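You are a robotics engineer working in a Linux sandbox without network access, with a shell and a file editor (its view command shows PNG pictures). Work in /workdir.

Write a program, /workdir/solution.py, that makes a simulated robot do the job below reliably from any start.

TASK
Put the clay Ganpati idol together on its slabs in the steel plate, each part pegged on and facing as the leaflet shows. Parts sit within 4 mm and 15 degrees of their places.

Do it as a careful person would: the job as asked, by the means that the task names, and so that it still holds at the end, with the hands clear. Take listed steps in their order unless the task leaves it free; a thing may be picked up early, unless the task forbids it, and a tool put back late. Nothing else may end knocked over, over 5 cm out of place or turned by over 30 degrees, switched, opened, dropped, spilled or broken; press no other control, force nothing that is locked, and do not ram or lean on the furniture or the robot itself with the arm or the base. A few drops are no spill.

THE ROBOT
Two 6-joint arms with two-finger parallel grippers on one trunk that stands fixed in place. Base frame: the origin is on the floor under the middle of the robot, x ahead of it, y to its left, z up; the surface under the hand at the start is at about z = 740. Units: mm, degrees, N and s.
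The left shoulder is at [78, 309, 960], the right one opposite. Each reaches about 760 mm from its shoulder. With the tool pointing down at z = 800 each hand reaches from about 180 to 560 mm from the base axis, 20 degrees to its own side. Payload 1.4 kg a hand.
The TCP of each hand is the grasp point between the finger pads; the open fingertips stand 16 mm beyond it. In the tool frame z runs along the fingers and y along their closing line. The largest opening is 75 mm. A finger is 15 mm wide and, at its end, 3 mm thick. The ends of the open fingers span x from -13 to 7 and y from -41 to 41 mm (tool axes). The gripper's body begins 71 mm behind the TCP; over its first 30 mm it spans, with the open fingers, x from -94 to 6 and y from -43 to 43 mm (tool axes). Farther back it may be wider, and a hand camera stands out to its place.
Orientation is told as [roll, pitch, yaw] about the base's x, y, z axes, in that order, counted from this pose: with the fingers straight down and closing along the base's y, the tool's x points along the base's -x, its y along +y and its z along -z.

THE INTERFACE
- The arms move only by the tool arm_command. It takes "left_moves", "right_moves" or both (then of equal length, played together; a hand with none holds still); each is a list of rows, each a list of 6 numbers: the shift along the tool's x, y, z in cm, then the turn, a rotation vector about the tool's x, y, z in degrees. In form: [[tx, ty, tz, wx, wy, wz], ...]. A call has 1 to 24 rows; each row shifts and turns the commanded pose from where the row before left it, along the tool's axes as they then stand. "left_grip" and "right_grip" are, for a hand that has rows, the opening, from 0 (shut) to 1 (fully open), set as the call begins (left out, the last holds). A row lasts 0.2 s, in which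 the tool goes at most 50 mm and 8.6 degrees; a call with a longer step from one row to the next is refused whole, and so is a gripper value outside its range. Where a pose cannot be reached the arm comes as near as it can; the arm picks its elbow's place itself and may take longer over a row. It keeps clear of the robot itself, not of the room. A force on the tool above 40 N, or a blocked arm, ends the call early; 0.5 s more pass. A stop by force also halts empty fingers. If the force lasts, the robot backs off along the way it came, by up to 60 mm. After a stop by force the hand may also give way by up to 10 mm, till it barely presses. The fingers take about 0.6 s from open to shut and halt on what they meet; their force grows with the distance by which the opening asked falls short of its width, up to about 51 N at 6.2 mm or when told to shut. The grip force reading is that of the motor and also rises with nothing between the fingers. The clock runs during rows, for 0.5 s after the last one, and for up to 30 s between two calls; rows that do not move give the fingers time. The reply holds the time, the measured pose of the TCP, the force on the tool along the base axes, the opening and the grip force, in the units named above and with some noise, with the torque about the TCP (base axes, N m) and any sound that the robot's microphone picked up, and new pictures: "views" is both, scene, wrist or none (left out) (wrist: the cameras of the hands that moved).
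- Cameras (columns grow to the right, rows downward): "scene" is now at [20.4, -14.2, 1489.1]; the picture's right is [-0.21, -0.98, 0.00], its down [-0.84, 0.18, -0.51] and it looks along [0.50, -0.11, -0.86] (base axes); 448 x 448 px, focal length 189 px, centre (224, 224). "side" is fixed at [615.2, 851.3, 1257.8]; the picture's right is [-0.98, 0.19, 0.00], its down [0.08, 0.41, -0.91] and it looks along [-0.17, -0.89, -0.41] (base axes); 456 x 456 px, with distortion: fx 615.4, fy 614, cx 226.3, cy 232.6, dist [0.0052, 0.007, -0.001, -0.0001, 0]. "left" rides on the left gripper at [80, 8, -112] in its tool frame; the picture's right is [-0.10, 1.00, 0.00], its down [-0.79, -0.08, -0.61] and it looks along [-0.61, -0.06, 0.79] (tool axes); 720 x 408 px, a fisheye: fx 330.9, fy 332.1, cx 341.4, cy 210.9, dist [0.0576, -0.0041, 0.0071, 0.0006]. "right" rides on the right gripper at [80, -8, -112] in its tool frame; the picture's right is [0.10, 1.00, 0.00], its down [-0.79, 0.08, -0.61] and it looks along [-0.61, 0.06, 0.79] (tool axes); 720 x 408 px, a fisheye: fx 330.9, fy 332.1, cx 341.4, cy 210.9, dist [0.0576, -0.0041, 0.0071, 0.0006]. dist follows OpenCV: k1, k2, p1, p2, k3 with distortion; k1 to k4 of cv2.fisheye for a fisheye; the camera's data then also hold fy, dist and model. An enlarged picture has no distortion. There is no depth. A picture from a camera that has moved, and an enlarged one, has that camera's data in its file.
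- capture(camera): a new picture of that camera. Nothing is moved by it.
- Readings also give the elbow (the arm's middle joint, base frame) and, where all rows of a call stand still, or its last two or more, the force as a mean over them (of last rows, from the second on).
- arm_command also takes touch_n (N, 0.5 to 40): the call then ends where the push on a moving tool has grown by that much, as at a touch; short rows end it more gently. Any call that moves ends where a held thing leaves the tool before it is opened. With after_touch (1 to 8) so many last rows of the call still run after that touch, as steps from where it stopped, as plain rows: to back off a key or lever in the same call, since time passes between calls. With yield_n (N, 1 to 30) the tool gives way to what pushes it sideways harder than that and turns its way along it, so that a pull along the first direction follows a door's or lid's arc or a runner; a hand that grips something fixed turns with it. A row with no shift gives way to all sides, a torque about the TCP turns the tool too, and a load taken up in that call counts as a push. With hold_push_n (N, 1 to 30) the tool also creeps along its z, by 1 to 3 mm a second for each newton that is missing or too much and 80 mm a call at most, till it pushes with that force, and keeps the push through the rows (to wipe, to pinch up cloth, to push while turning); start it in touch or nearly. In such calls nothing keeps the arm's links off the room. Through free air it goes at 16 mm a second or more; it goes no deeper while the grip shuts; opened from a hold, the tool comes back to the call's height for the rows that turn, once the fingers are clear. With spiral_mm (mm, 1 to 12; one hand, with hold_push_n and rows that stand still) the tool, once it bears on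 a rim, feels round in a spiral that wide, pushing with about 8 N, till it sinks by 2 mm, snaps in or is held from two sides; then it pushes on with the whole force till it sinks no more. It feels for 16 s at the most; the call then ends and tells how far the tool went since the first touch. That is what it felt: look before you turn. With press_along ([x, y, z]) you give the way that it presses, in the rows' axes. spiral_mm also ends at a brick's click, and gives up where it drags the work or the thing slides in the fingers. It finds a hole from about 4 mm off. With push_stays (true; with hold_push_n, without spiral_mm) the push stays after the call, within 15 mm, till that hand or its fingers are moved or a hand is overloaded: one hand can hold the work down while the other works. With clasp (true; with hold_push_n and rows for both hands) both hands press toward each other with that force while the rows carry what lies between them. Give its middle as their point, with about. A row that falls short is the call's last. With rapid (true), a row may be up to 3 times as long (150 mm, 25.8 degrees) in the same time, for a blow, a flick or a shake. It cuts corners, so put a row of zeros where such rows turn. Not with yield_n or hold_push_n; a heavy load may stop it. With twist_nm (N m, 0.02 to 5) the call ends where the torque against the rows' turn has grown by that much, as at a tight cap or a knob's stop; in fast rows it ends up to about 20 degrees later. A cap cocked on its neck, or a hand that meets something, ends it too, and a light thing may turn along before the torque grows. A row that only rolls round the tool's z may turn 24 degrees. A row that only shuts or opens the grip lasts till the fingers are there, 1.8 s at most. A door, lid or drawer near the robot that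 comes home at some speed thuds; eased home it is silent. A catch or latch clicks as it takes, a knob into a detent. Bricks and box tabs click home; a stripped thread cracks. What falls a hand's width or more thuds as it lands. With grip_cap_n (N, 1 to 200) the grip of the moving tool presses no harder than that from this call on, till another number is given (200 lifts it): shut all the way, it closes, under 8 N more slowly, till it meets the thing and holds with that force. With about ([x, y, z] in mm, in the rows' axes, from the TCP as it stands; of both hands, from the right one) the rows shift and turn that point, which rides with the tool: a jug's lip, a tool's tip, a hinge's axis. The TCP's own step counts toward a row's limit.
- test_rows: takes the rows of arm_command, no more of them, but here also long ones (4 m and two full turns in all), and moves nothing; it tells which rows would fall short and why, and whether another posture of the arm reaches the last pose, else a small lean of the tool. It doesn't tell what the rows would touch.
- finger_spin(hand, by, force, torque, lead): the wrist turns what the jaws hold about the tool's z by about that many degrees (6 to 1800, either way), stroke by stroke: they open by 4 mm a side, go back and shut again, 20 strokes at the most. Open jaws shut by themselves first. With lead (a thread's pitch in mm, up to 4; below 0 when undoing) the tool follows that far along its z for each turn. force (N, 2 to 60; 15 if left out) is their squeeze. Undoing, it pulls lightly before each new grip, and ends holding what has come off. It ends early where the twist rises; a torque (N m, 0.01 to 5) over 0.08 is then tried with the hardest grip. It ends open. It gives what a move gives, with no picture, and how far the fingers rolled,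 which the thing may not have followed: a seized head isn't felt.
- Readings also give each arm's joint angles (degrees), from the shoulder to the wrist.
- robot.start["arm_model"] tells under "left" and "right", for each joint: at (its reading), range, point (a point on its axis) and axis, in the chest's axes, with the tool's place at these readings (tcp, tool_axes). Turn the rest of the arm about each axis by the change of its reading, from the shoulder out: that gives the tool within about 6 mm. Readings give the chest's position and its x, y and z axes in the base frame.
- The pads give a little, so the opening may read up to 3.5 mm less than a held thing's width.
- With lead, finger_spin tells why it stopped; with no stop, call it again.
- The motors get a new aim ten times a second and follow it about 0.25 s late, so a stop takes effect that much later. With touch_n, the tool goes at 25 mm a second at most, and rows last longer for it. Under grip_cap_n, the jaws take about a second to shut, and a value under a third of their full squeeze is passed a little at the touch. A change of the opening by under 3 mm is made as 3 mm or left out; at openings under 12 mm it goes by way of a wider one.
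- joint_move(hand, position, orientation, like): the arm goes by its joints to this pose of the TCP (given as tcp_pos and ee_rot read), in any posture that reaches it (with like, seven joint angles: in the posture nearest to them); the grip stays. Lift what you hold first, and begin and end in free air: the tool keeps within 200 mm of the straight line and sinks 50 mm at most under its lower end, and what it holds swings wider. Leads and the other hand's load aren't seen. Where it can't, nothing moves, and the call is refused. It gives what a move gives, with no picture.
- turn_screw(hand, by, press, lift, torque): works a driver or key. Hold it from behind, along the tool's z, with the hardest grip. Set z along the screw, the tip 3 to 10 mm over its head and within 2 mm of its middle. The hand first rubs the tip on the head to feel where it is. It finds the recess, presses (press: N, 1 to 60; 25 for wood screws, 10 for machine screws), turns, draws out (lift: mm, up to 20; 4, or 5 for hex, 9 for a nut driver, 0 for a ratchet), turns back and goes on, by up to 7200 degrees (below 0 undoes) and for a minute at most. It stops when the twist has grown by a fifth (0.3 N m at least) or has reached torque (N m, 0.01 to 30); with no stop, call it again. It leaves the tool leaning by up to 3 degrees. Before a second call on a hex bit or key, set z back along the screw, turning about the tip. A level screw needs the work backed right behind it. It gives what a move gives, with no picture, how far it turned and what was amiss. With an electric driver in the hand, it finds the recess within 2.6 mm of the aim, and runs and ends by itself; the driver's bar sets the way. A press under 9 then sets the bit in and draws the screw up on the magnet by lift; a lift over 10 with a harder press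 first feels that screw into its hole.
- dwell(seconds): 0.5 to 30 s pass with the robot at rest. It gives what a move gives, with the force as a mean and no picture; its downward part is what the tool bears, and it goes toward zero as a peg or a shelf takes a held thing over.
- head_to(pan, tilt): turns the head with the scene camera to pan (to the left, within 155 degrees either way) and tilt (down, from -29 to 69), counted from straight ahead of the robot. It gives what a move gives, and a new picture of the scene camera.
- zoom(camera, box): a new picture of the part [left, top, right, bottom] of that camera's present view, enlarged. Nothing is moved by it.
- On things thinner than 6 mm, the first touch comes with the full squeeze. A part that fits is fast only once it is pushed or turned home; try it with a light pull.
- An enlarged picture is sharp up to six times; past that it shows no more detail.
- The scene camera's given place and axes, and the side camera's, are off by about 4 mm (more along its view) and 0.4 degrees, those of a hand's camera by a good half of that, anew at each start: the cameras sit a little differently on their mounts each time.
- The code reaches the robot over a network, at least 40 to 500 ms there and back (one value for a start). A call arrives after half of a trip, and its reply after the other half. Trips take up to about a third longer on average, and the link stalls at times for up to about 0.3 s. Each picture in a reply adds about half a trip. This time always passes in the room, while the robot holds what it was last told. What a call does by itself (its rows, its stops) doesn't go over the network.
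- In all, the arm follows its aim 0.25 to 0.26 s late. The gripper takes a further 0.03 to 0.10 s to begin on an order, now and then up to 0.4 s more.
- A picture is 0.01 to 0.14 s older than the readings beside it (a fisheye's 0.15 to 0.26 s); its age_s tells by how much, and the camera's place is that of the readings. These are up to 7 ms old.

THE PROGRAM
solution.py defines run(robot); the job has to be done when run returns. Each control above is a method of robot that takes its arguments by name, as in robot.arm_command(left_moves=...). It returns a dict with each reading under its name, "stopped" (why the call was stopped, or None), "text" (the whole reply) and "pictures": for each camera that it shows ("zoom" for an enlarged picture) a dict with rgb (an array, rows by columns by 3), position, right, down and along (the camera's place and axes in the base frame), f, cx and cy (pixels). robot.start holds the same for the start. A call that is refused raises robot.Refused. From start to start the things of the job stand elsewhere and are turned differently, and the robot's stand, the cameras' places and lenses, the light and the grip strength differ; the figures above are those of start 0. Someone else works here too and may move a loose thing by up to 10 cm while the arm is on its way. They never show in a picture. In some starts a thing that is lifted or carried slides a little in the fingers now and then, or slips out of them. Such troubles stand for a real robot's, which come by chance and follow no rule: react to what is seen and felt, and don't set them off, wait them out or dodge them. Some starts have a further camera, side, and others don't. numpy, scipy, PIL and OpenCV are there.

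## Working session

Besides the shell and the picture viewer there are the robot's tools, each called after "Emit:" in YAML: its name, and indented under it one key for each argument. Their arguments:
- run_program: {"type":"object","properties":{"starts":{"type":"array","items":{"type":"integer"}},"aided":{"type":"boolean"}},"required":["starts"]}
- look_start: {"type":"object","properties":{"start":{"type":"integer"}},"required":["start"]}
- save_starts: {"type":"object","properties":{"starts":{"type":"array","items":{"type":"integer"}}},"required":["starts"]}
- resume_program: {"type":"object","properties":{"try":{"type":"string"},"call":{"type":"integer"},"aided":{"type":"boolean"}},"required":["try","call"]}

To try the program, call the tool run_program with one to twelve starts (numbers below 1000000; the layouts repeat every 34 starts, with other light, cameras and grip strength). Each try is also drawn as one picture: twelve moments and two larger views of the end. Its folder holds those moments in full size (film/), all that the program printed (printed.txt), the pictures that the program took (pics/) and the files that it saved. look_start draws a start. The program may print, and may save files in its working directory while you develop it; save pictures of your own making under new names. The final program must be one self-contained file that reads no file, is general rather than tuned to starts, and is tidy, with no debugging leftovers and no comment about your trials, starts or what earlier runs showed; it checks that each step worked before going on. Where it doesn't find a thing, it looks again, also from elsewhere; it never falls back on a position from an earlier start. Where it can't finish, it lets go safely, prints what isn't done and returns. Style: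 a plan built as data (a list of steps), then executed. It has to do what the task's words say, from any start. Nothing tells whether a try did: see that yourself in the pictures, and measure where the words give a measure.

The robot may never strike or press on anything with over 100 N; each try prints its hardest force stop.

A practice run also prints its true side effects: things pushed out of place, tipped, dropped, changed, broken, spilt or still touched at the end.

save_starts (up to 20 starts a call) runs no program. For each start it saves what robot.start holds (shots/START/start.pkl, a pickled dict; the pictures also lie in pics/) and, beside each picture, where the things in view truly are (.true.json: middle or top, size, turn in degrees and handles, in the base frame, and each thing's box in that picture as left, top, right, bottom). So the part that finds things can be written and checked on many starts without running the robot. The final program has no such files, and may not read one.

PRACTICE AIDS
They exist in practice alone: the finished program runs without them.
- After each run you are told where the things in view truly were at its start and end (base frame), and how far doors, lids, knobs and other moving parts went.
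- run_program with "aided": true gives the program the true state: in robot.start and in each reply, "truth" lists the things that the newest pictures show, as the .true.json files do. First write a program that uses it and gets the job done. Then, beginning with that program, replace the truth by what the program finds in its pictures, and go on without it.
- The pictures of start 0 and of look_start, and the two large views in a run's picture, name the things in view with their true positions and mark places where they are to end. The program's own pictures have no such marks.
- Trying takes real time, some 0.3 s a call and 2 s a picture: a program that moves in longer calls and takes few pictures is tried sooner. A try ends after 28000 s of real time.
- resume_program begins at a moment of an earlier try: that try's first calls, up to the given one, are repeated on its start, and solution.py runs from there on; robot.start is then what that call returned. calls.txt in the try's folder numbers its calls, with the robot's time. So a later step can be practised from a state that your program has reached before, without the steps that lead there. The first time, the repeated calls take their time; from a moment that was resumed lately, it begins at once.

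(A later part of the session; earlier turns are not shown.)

```bash
cd /workdir && cat dev/xp.py solution.py dev/mont.py tmp/v.py; cat tmp/s.py; ls start0 start0/pics shots/0 shots/0/pics
```

```text
import sys; sys.path.insert(0,'/workdir/dev')
from lib import *
from rec import Rec
np.set_printoptions(precision=1,suppress=True,linewidth=200)
HAND=np.array([[0,y,z,14] for y in(-42,42) for z in(2,-22)]+[[x,y,-55,28] for x in(-15,-60) for y in(-45,45)]+[[x,y,-88,24] for x in(-15,-75) for y in(-35,35)]+[[-44,0,-120,36],[-44,0,-165,38],[-95,0,-195,45],[-44,0,-215,42],[80,0,-112,26],[30,0,-118,16]],float)
def balls(a,q):
    F=a.model.links(q); P=[apply(F[-1],HAND[:,:3]),apply(F[2],np.linspace([20,0,50],[245,0,60],5)),apply(F[1],np.linspace([0,0,0],[0,0,264],4))]
    return np.concatenate(P,-2),np.r_[HAND[:,3],[45]*5,[50]*4]
class X_:
    def __init__(s,robot,seed=0):
        s.r=Rec(robot); s.arm={h:Arm(s.r,h) for h in HANDS}; s.truth=robot.start['truth']; b=s.truth[0]; s.base=pose(rot(Z,b['yaw']),[*b['centre'][:2],740]); s.rng=np.random.default_rng(seed)
        s.halo=np.array(s.truth[8]['centre'])+[236,-13,0]; s.post=np.array(s.truth[1]['centre'])+[110,140,0]; s.floor=815; s.tall=[]
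    def ok(s,h,q,low=None):
        P,r=balls(s.arm[h],q); o=s.arm[OTHER[h]]; Q,rr=balls(o,o.q); n=len(HAND)+5
        good=(norm(P[...,:,None,:]-Q)-r[:,None]-rr).min((-1,-2))>18
        P=P[...,:n,:]; r=r[:n]; need=np.full(P.shape[:-1],float(low or s.floor))
        if not low:
            need[norm(P[...,:2]-s.halo[:2])<45+r]=915; need[norm(P[...,:2]-s.post[:2])<80+r]=850
        for c,rad,z in s.tall: need=np.where(norm(P[...,:2]-c[:2])<rad+r,np.maximum(need,z),need)
        rel=P-s.base[:3,3]
        good&=~((rel[...,0]+r>140+0.4*np.clip(rel[...,2]-20,0,300))&(abs(rel[...,1])<260+r)&(rel[...,2]<330+r)).any(-1)
        good&=(P[...,2]-r>need).all(-1)&(P[...,1]-r>-730).all(-1)&((P[...,0]-r>110)|(abs(P[...,1])-r>380))[...,:len(HAND)].all(-1)
        return good
    def route(s,h,q,tries=300):
        q0=s.arm[h].q
        def line(a,b): return np.linspace(a,b,int(abs(a-b).max()/3)+2)[1:]
        if s.ok(h,line(q0,q)).all(): return line(q0,q)
        for k in range(tries):
            m=np.clip((q0+q)/2+s.rng.normal(0,10+k/6,6),LIMITS[:,0]+8,LIMITS[:,1]-8); p=np.r_[line(q0,m),line(m,q)]
            if m[2]>35 and s.ok(h,p).all(): return p
    def go(s,h,T,tries=300,**k):
        q,m=s.arm[h].model.solve(T); p=s.route(h,q,tries) if m>2 else None
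        if p is None: return False
        st=s.arm[h].follow(p,**k)
        if st: s.r.say('STOP',st)
        return True
    def line(s,h,T,**k):
        a=s.arm[h]; return a.follow(a.model.solve(between(a.tool,T,np.linspace(0,1,8)[1:]))[0],**k)
    def park(s,h):
        a=s.arm[h]; q=np.array([SIDE[h]*100,-10,105,75,0,0.]); p=s.route(h,q)
        a.follow(p if p is not None else np.linspace(a.q,q,30))
    def cams(s,h,target,n,dist,el,axis=None,cone=90):
        a=s.arm[h]; r=s.rng; d=bearing(r.uniform(0,360,n),r.uniform(*el,n))
        if axis is not None: d=d[angle(d,axis)<cone]; n=len(d)
        R=frame(-d,r.normal(size=(n,3)))@rot(X,-r.uniform(12,20,n)); T=pose(R,target+d*r.uniform(*dist,n)[:,None])@inv(a.model.mount)
        q,m=a.model.solve(T); k=m>5; T=T[k]; q=q[k]; return T[s.ok(h,q)] if len(T) else T
    def calibrate(s,n=9):
        S=[]; s.r.tag='cal'
        for h in HANDS: s.park(h)
        for h in HANDS:
            a=s.arm[h]; k=0
            for T in s.cams(h,s.base[:3,3]+[0,0,25],4000,(190,400 if h=='left' else 320),(22,88)):
                if not s.go(h,T,tries=20,still=3): continue
                v=a.look(s.base[:3,3]+[0,0,25],125); m=match_base_pegs(v,s.base,50)
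                if m: S.append(Sighting(h,v,a.posture,*m)); k+=1
                if k>=n: break
            s.park(h)
        M={h:s.arm[h].model for h in HANDS}; B,_,miss=calibrate(S,M,s.base,np.eye(4)); s.W=B@inv(s.base); s.base=B
        s.r.say('cal',miss); s.r.mark(errors={h:M[h].errors for h in HANDS},W=s.W,base=B)
    def part(s,i):
        t=s.truth[i]; return s.W@pose(rot(Z,t['yaw']),t['centre'])
    def settle(s,h,T,n=4,tol=.5,gain=.85):
        a=s.arm[h]; out=[]
        for _ in range(n):
            e=a.tool[:3,3]-T[:3,3]; out.append(e)
            if norm(e)<tol: break
            a.steer(T,gain=gain,still=2)
        else: out.append(a.tool[:3,3]-T[:3,3])
        s.r.say('settle',*out)
    def grasps(s,h,P,point,close,width,tilts=(0,15,25,35)):
        a=s.arm[h]; out=[]
        for t in tilts:
          for sg in(1,-1):
            for tt in {t,-t}:
              y=P[:3,:3]@unit(close)*sg; z=rot(y,tt)@-Z; T=pose(np.stack([np.cross(y,z),y,z],1),apply(P,point)); 
              low=apply(T,[[7,0,16],[-8,0,16]])[:,2].min(); floor=P[2,3]-s.height/2
              T=shifted(T,-z*max(0,floor+3.5-low)/-z[2]); m=min(a.model.solve(T)[1],a.model.solve(shifted(T,(0,0,75)))[1])
              if m>4: out.append((t-m/10,T))
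        return [T for _,T in sorted(out,key=lambda o:o[0])]
    def pick(s,h,i,cap=20):
        point,close,width=GR[i]; s.height=s.truth[i]['size'][2]; P=s.part(i); a=s.arm[h]
        for T in s.grasps(h,P,point,close,width):
            if not s.go(h,shifted(T,(0,0,max(75,845-T[2,3]))),grip=min(75,width+20)): continue
            s.line(h,shifted(T,(0,0,6)),still=2,mm=20); s.settle(h,T,2,1.)
            r=a.wait(8,grip=0,grip_cap_n=cap); s.r.say('grip',i,a.gap,r[h+'_finger_force'],a.force,r['stopped']); G=inv(a.tool)@P; s.at=a.tool
            st=s.line(h,shifted(T,(0,0,20)),still=2,mm=5); s.r.say('lift',st,a.gap,a.force)
            s.line(h,shifted(T,(0,0,max(75,860-T[2,3]))),mm=20,still=2); s.r.say('up',a.gap,a.force); return G
GR={1:((0,0,-4),X,56),2:((0,0,-4),Y,44),3:((-12,10,-3),(.92,-.38,0),25),7:((12,10,-3),(.92,.38,0),25),4:((3,17,4),X,20),8:((-3,26,4),X,20),5:((0,0,2),Y,23),9:((0,0,2),Y,23),6:((5,0,5),Y,10),10:((5,0,5),Y,10),11:((0,3,-3),X,45),13:((0,0,-8),X,43),14:((0,0,0),X,19),15:((3,0,0),Y,18)}
import sys; sys.path.insert(0,'/workdir/dev')
from xp import *
def run(robot):
    x=X_(robot,int(robot.start['left_tcp_pos'][0]*10)); r=x.r; g=x.rng; B=x.base[:3,3]+[0,0,25]
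    for h in HANDS: x.park(h)
    for h in HANDS:
        a=x.arm[h]; n=400000
        q=g.uniform([-100,-50,32,-84,-84,-114],[100,80,168,84,84,114],(n,6)); q[:,0]=g.uniform(-75,45,n)*SIDE[h]
        C=a.model.tool(q)@a.model.mount; P=apply(inv(C),B); uv=a.lens.pixels(P); d=norm(P)
        k=(d>170)&(d<620)&(uv[:,0]>110)&(uv[:,0]<580)&(uv[:,1]>60)&((uv[:,1]<125)|((abs(uv[:,0]-350)<45)&(uv[:,1]<230)))&((C[:,2,3]-B[2])/d>.3)
        q=q[k]; d=d[k]; q,d=q[x.ok(h,q)],d[x.ok(h,q)]; r.say(h,len(q))
        pick=[0]
        for _ in range(69): pick.append(np.argmax(np.min(norm(((q[:,None]-q[pick])*[1.5,1.5,1.2,1,.8,.5])),1)*g.uniform(.5,1,len(q))))
        for i in pick:
            p=x.route(h,q[i],40)
            if p is None: continue
            r.tag=('wide',h); a.follow(p,still=3); v=a.look(B,115)
            if v is not None: r.mark(h=h,motors=a.motors,lag=a.lag)
        x.go(h,pose(DOWN,(330,SIDE[h]*300,960)))
        for grip in (75,40,0):
            r.tag=('fingers',h); a.wait(6,grip=grip); v=a.look(apply(a.tool,(0,0,0)),60); r.mark(h=h,gap=a.gap)
        x.park(h)
import sys,cv2,numpy as np
def mont(ims,out='/workdir/tmp/a.png',cols=3,w=500,h=None,labels=None,rgb=False):
    h=h or w
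    rows=(len(ims)+cols-1)//cols
    M=np.zeros((rows*h,cols*w,3),np.uint8)
    for i,im in enumerate(ims):
        if isinstance(im,str): im=cv2.imread(im)
        elif im.ndim==2: im=cv2.cvtColor(im.astype(np.uint8),cv2.COLOR_GRAY2BGR)
        elif rgb: im=im[...,::-1]
        s=min(w/im.shape[1],h/im.shape[0])
        im=cv2.resize(np.ascontiguousarray(im),(int(im.shape[1]*s),int(im.shape[0]*s)),interpolation=cv2.INTER_AREA if s<1 else cv2.INTER_CUBIC)
        if labels: cv2.putText(im,str(labels[i]),(3,14),0,.45,(0,255,255),1,cv2.LINE_AA)
        M[(i//cols)*h:(i//cols)*h+im.shape[0],(i%cols)*w:(i%cols)*w+im.shape[1]]=im
    cv2.imwrite(out,M)
if __name__=='__main__':
    mont(sys.argv[3:],cols=int(sys.argv[1]),w=int(sys.argv[2]),labels=[f.split('/')[-1][:-4] for f in sys.argv[3:]])
import sys; sys.path.insert(0,'/workdir/dev')
from data import *
kinds=sys.argv[1:]; C={k:[] for k in kinds}
for s in STARTS:
    D=start_data(s)
    for d in D['views']:
        if d['idx'] and KIND[d['idx']] in kinds:
            t=D['truth'][d['idx']]
            if t['tilt']>8 and KIND[d['idx']]!='trunk': continue
            r=rot(Z,-t['yaw'])@unit(d['T'][:3,3]-t['centre']); C[KIND[d['idx']]].append((r,d,t,s))
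ims=[];lab=[]
for k in kinds:
  for az,el in ((-90,10),(0,10),(90,10),(180,10),(-90,85),(-45,40)):
    w=bearing(az,el); r,d,t,s=max(C[k],key=lambda c:c[0]@w-(.03 if c[3] in(0,6,7,14,19) else 0))
    T=pose(rot(Z,t['yaw']),t['centre'])
    half=max(t.get('size',[170]))*.6+3; v=upright(mkview(d),t['centre'],half,320,Z if el<80 else T[:3,1]); im=v.rgb.copy()
    ax=[0,1] if el>80 else [0,2] if abs(r[1])>abs(r[0]) else [1,2]
    if el!=40:
      for a in range(-80,81,10):
        for b in range(-80,81,10):
            P=np.zeros(3);P[ax]=a,b; p=v.project(apply(T,P)).astype(int); cv2.circle(im,tuple(p),1,(255,0,0) if a*b else (255,255,0),-1)
    ims.append(im);lab.append('%s az%.0f el%.0f'%(k,np.degrees(np.arctan2(r[1],r[0])),np.degrees(np.arcsin(r[2]))))
mont(ims,cols=6,w=320,labels=lab,rgb=True)
import sys; sys.path.insert(0,'/workdir/dev')
from data import *
C={}
for run in sys.argv[1:]:
    L=load(run)
    for a,b in zip(L,L[1:]):
        if b['_name']=='mark' and b['_tag'] and b['_tag'][0]=='show':
            P=b['tool']@b['G']; v=vw(a).at(b['T']); r=P[:3,:3].T@unit(v.eye-P[:3,3]); C.setdefault(b['i'],[]).append((r,v,P))
ims=[];lab=[]
for i,c in C.items():
    c.sort(key=lambda c:c[0][2])
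    for r,v,P in (c[0],c[len(c)//2]):
        u=upright(v,P[:3,3],max(L[0]['truth'][i]['size'])*.6+4,320,P[:3,1]); ims.append(u.rgb); lab.append('%s az%.0f el%.0f'%(KIND[i],np.degrees(np.arctan2(r[1],r[0])),np.degrees(np.arcsin(r[2]))))
mont(ims,cols=6,w=320,labels=lab,rgb=True)
shots/0:
pics
start.pkl

shots/0/pics:
000_left.json
000_left.png
000_left.true.json
000_right.json
000_right.png
000_right.true.json
000_scene.json
000_scene.png
000_scene.true.json
000_side.json
000_side.png
000_side.true.json

start0:
pics

start0/pics:
000_left.json
000_left.png
000_right.json
000_right.png
000_scene.json
000_scene.png
000_side.json
000_side.png
```

View /workdir/start0/pics/000_scene.png

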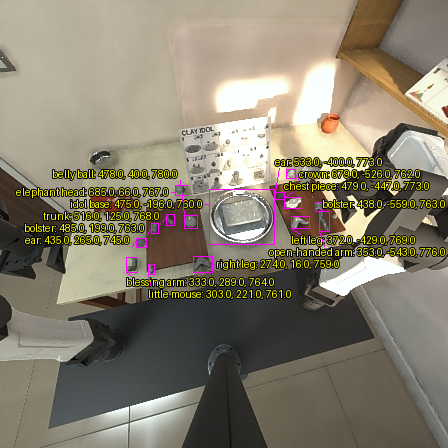

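```bash
cd /workdir && ls runs/002_start1 runs/002_start1/pics runs/003_start1/pics runs/004_start1/pics | head -80; cat shots/0/pics/000_scene.true.json | head -c 2500
```

```text
runs/002_start1:
pics

runs/002_start1/pics:
000_left.json
000_left.png
000_right.json
000_right.png
000_scene.json
000_scene.png
000_side.json
000_side.png

runs/003_start1/pics:
000_left.json
000_left.png
000_right.json
000_right.png
000_scene.json
000_scene.png
000_side.json
000_side.png
001_zoom.json
001_zoom.png
002_zoom.json
002_zoom.png
003_zoom.json
003_zoom.png
004_zoom.json
004_zoom.png
005_zoom.json
005_zoom.png
006_zoom.json
006_zoom.png
007_zoom.json
007_zoom.png
008_zoom.json
008_zoom.png

runs/004_start1/pics:
000_left.json
000_left.png
000_right.json
000_right.png
000_scene.json
000_scene.png
000_side.json
000_side.png
056_right.json
056_right.png
057_zoom.json
057_zoom.png
058_zoom.json
058_zoom.png
059_scene.json
059_scene.png
060_zoom.json
060_zoom.png
061_zoom.json
061_zoom.png
{"time_s": 0.0, "things": [{"name": "idol base", "centre": [475.0, -196.0, 760.0], "size": [300.0, 300.0, 40.0], "yaw": -89.0, "tilt": 0, "foot_top_z": [740.0, 780.0], "box": [209, 189, 274, 244]}, {"name": "belly ball", "centre": [478.0, 40.0, 780.0], "size": [56.0, 56.0, 56.0], "yaw": -90.0, "tilt": 0, "foot_top_z": [752.0, 808.0], "box": [184, 215, 197, 228]}, {"name": "chest piece", "centre": [479.0, -447.0, 773.0], "size": [81.0, 44.0, 42.0], "yaw": -78.0, "tilt": 0, "foot_top_z": [752.0, 794.0], "box": [284, 197, 301, 208]}, {"name": "right leg", "centre": [274.0, 16.0, 759.0], "size": [65.0, 70.0, 34.0], "yaw": 156.0, "tilt": 25, "foot_top_z": [726.0, 793.0], "box": [193, 256, 212, 272]}, {"name": "blessing arm", "centre": [333.0, 289.0, 764.0], "size": [23.0, 64.0, 48.0], "yaw": 82.0, "tilt":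 0, "foot_top_z": [740.0, 788.0], "box": [126, 257, 137, 272]}, {"name": "bolster", "centre": [485.0, 199.0, 763.0], "size": [46.0, 23.0, 21.0], "yaw": -9.0, "tilt": 0, "foot_top_z": [752.0, 773.0], "box": [151, 223, 158, 233]}, {"name": "ear", "centre": [435.0, 265.0, 745.0], "size": [43.0, 15.0, 44.0], "yaw": 167.0, "tilt": 94, "foot_top_z": [733.0, 757.0], "box": [136, 238, 146, 247]}, {"name": "left leg", "centre": [372.0, -429.0, 769.0], "size": [65.0, 70.0, 34.0], "yaw": 33.0, "tilt": 0, "foot_top_z": [752.0, 786.0], "box": [291, 216, 309, 228]}, {"name": "open-handed arm", "centre": [353.0, -543.0, 776.0], "size": [23.0, 82.0, 48.0], "yaw": -90.0, "tilt": 0, "foot_top_z": [752.0, 800.0], "box": [319, 211, 329, 231]}, {"name": "bolster", "centre": [438.0, -559.0, 763.0], "size": [46.0, 23.0, 21.0], "yaw": -23.0, "tilt": 0, "foot_top_z": [752.0, 773.0], "box": [315, 202, 321, 211]}, {"name": "ear", "centre": [533.0, -400.0, 773.0], "size": [43.0, 15.0, 44.0], "yaw": 99.0, "tilt": 6, "foot_top_z": [749.0, 797.0], "box": [275, 192, 284, 199]}, {"name": "elephant head", "centre": [685.0, 66.0, 767.0], "size": [45.0, 52.0, 53.0], "yaw": -27.0, "tilt": 0, "foot_top_z": [740.0, 793.0], "box": [175, 185, 187, 195]}, {"name": "trunk", "centre": [516.0, 125.0, 768.0], "size": [38.0, 40.0, 61.0], "yaw": -61.0, "tilt": 101, "foot_top_z": [741.0, 795.0], "box": [166, 214, 174, 225]}, {"name": "crown", "centre": [679.0, -526.0, 762.0], "size": [43.0, 43.0, 44.0], "yaw": -91.0, "tilt": 0, "foot_top_z": [740.0, 784.0], "box": [286, 169, 295, 178]}, {"name": "little modak", "centre": [372.0, -610.0, 763.0], "size": [19.0, 19.0, 22.0], "yaw": 117.0, "tilt": 0, "foot_top_z"
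```

```bash
cd /workdir && time python tmp/v.py belly chest rleg bless open
```

```text
real	0m2.030s
user	0m1.220s
sys	0m0.907s
```

View /workdir/tmp/a.png

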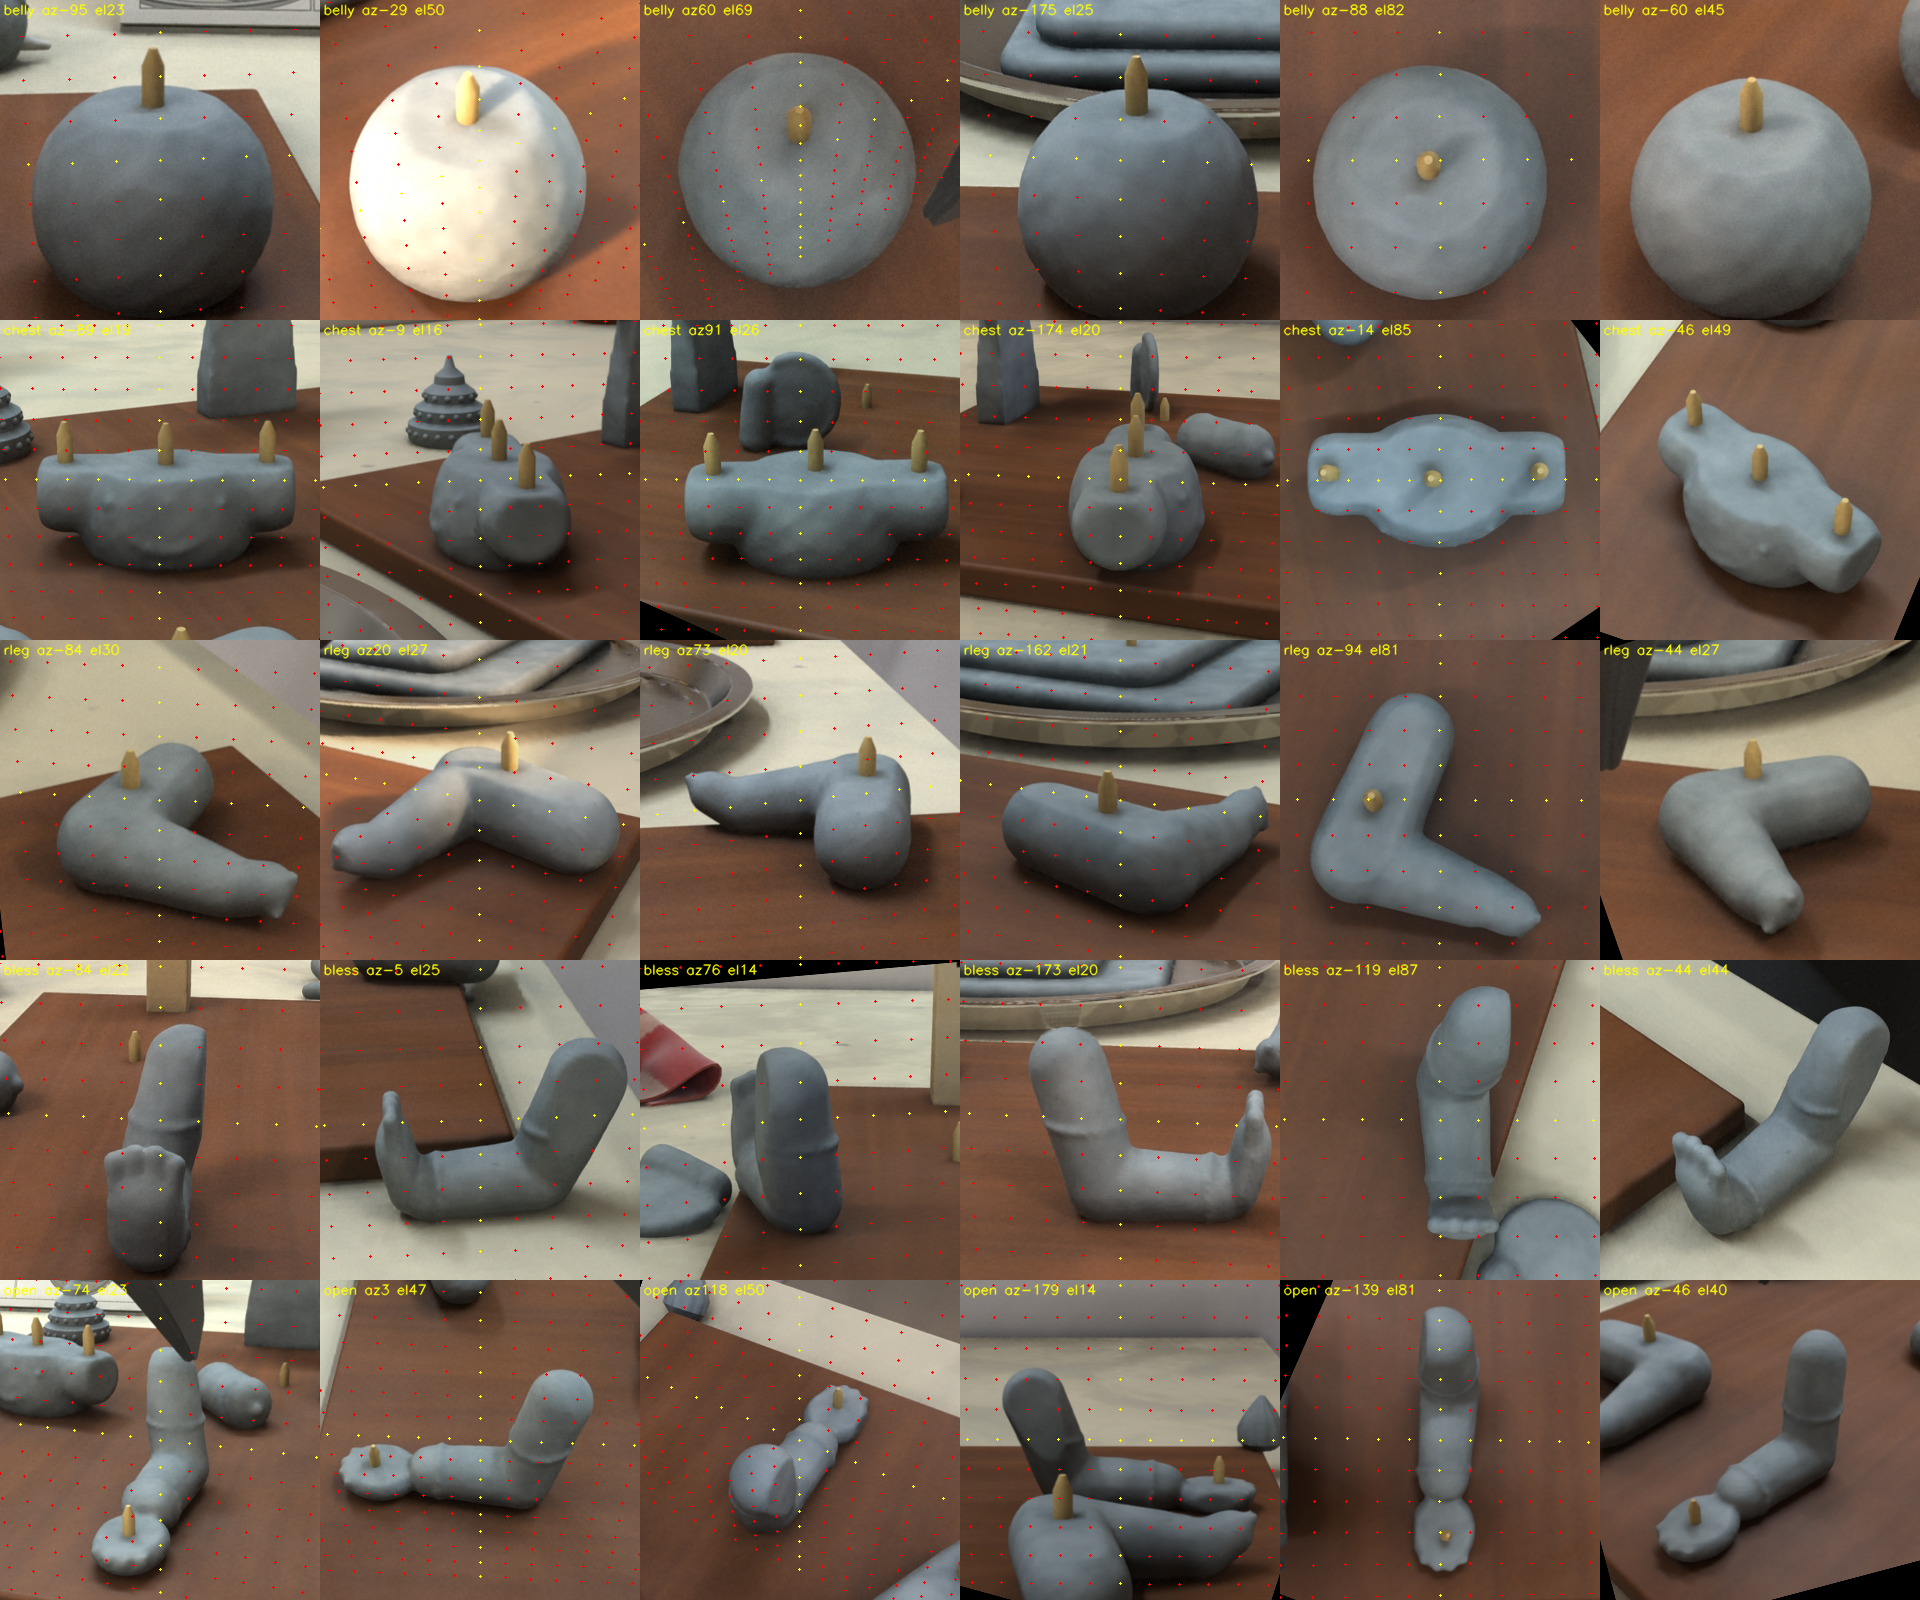

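```bash
cd /workdir && python dev/mont.py 4 480 runs/003_start1/pics/00[1-8]_zoom.png runs/004_start1/pics/0{57,58,60,61}_zoom.png && cp tmp/a.png tmp/b.png && python tmp/v.py belly chest rleg bless open
```

```text
(no output)
```

View /workdir/tmp/b.png

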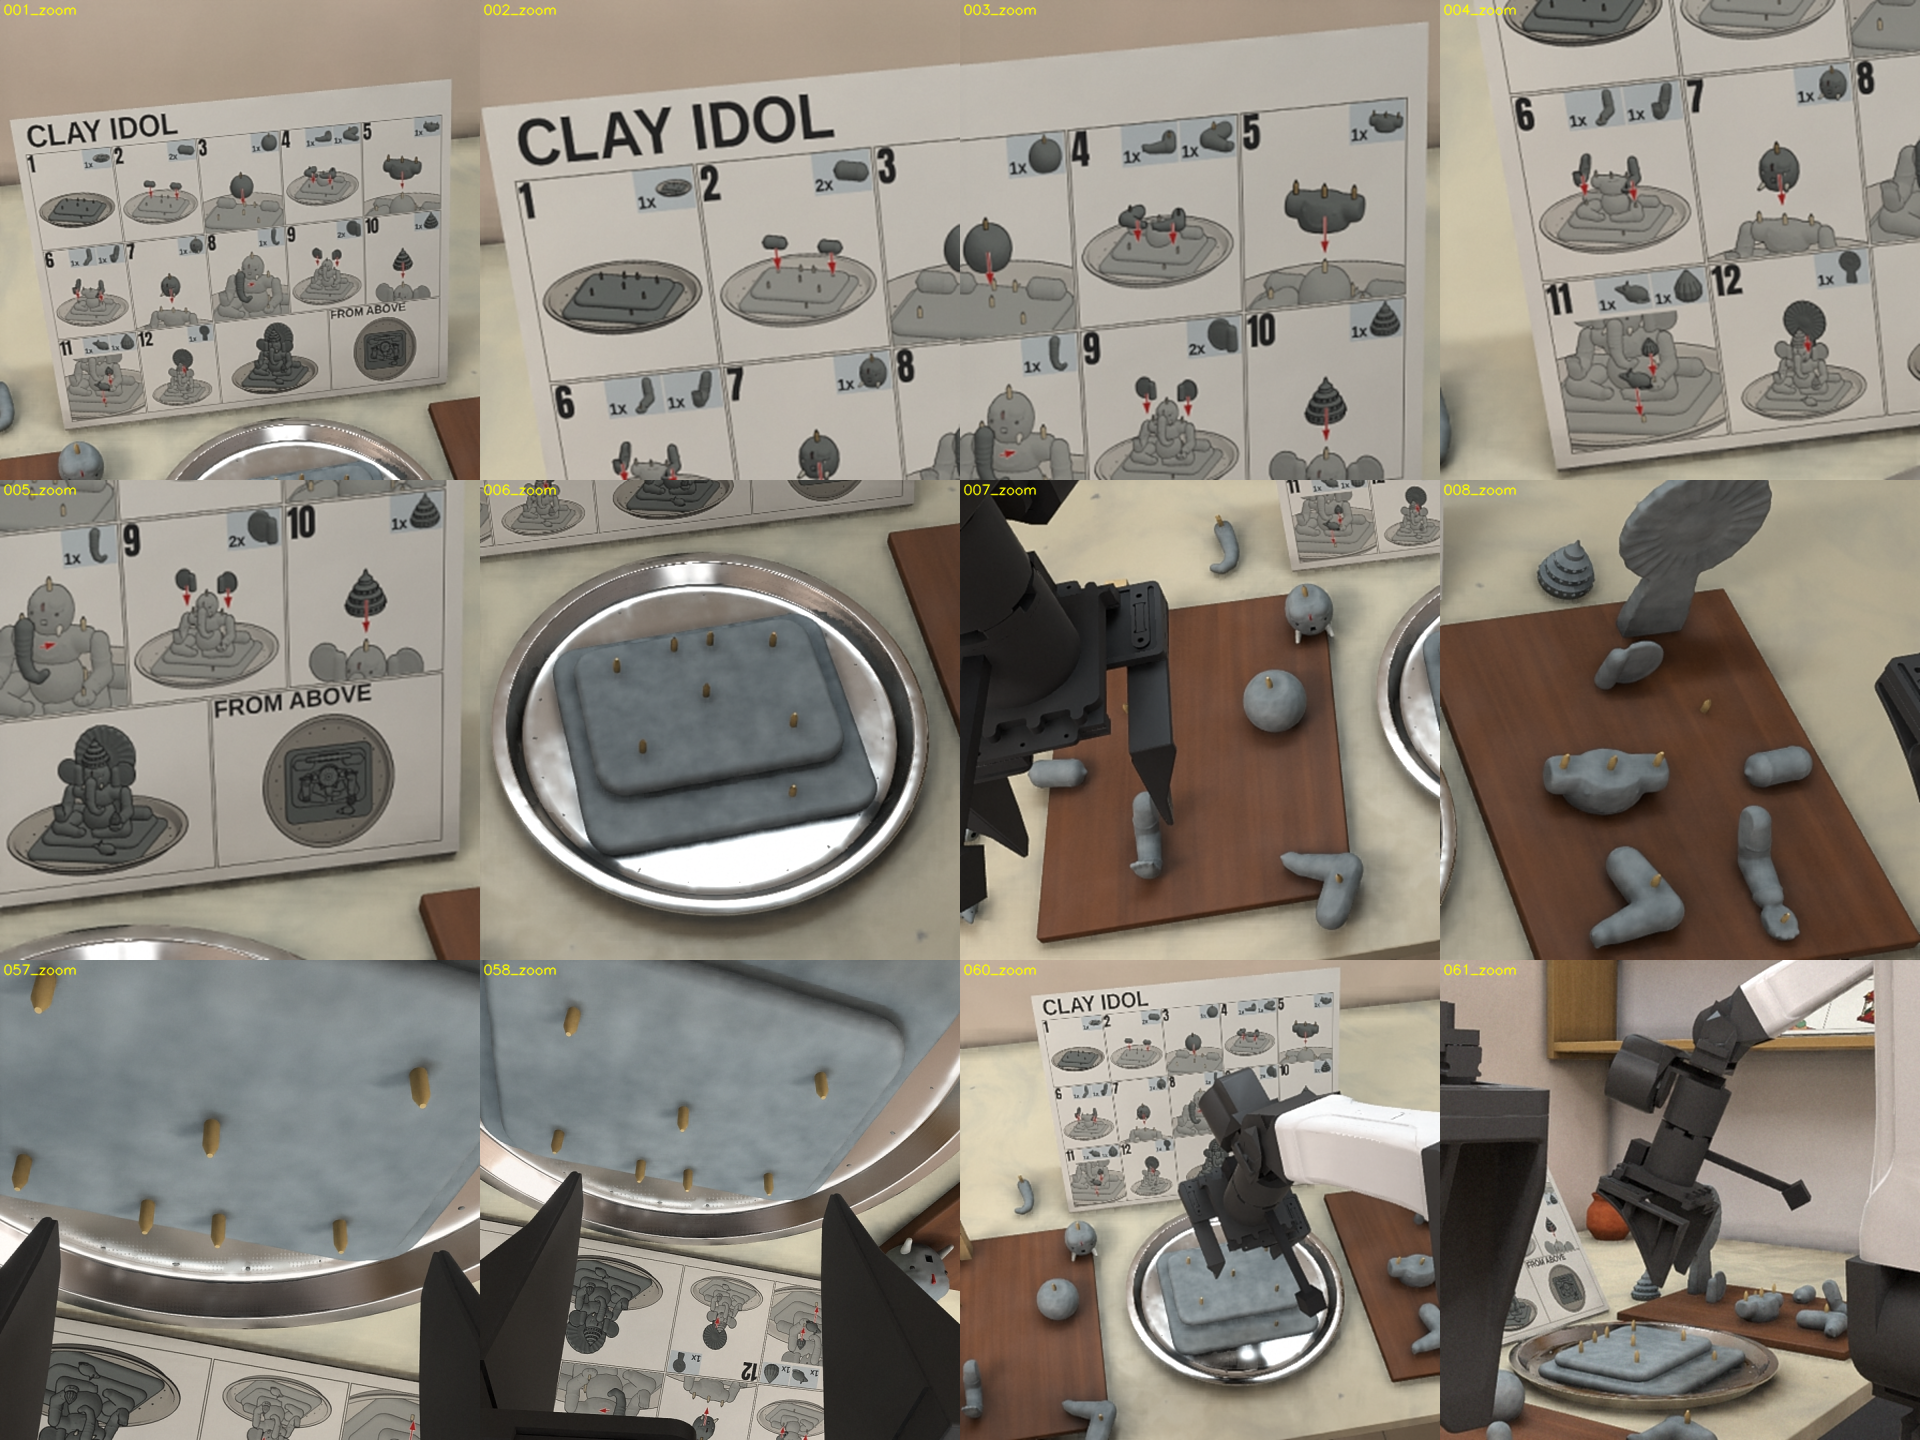

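```bash
cd /workdir && python tmp/v.py bolster ear head crown modak mouse && cp tmp/a.png tmp/b.png; cat tmp/v2.py; python tmp/v2.py
```

```text
import sys; sys.path.insert(0,'/workdir/dev')
from data import *
ims=[];lab=[]; C={'trunk':[],'halo':[]}
for s in STARTS:
    D=start_data(s)
    for d in D['views']:
        if d['idx'] in(12,16):
            t=D['truth'][d['idx']]; r=rot(Z,-t['yaw'])@unit(d['T'][:3,3]-t['centre']); C[KIND[d['idx']]].append((r,d,t,s))
def add(k,az,el,f,half):
    w=bearing(az,el); r,d,t,s=max([c for c in C[k] if f(c[2])],key=lambda c:c[0]@w-(.03 if c[3] in(0,6,7,14,19) else 0))
    T=pose(rot(Z,t['yaw']),t['centre']); v=upright(mkview(d),t['centre'],half,320,Z if el<80 else T[:3,1]); im=v.rgb.copy()
    ax=[0,1] if r[2]>.8 else [0,2] if abs(r[1])>abs(r[0]) else [1,2]
    for a in range(-90,91,10):
        for b in range(-90,91,10):
            P=np.zeros(3);P[ax]=a,b; p=v.project(apply(T,P)).astype(int); cv2.circle(im,tuple(p),1,(255,0,0) if a*b else (255,255,0),-1)
    ims.append(im);lab.append('%s s%d t%d az%.0f el%.0f'%(k,s,t['tilt'],np.degrees(np.arctan2(r[1],r[0])),np.degrees(np.arcsin(r[2]))))
for az,el in ((-90,10),(0,10),(90,10),(180,10),(-90,85),(-45,40)): add('trunk',az,el,lambda t:t['tilt']==101,42)
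for ti in (88,61,77,53,69): add('trunk',0,35,lambda t:t['tilt']==ti,42)
add('trunk',0,85,lambda t:t['tilt']==88,42)
for az,el in ((-90,5),(-45,10),(0,5),(180,5),(-90,85),(-135,30)): add('halo',az,el,lambda t:True,95)
mont(ims,cols=6,w=320,labels=lab,rgb=True)
```

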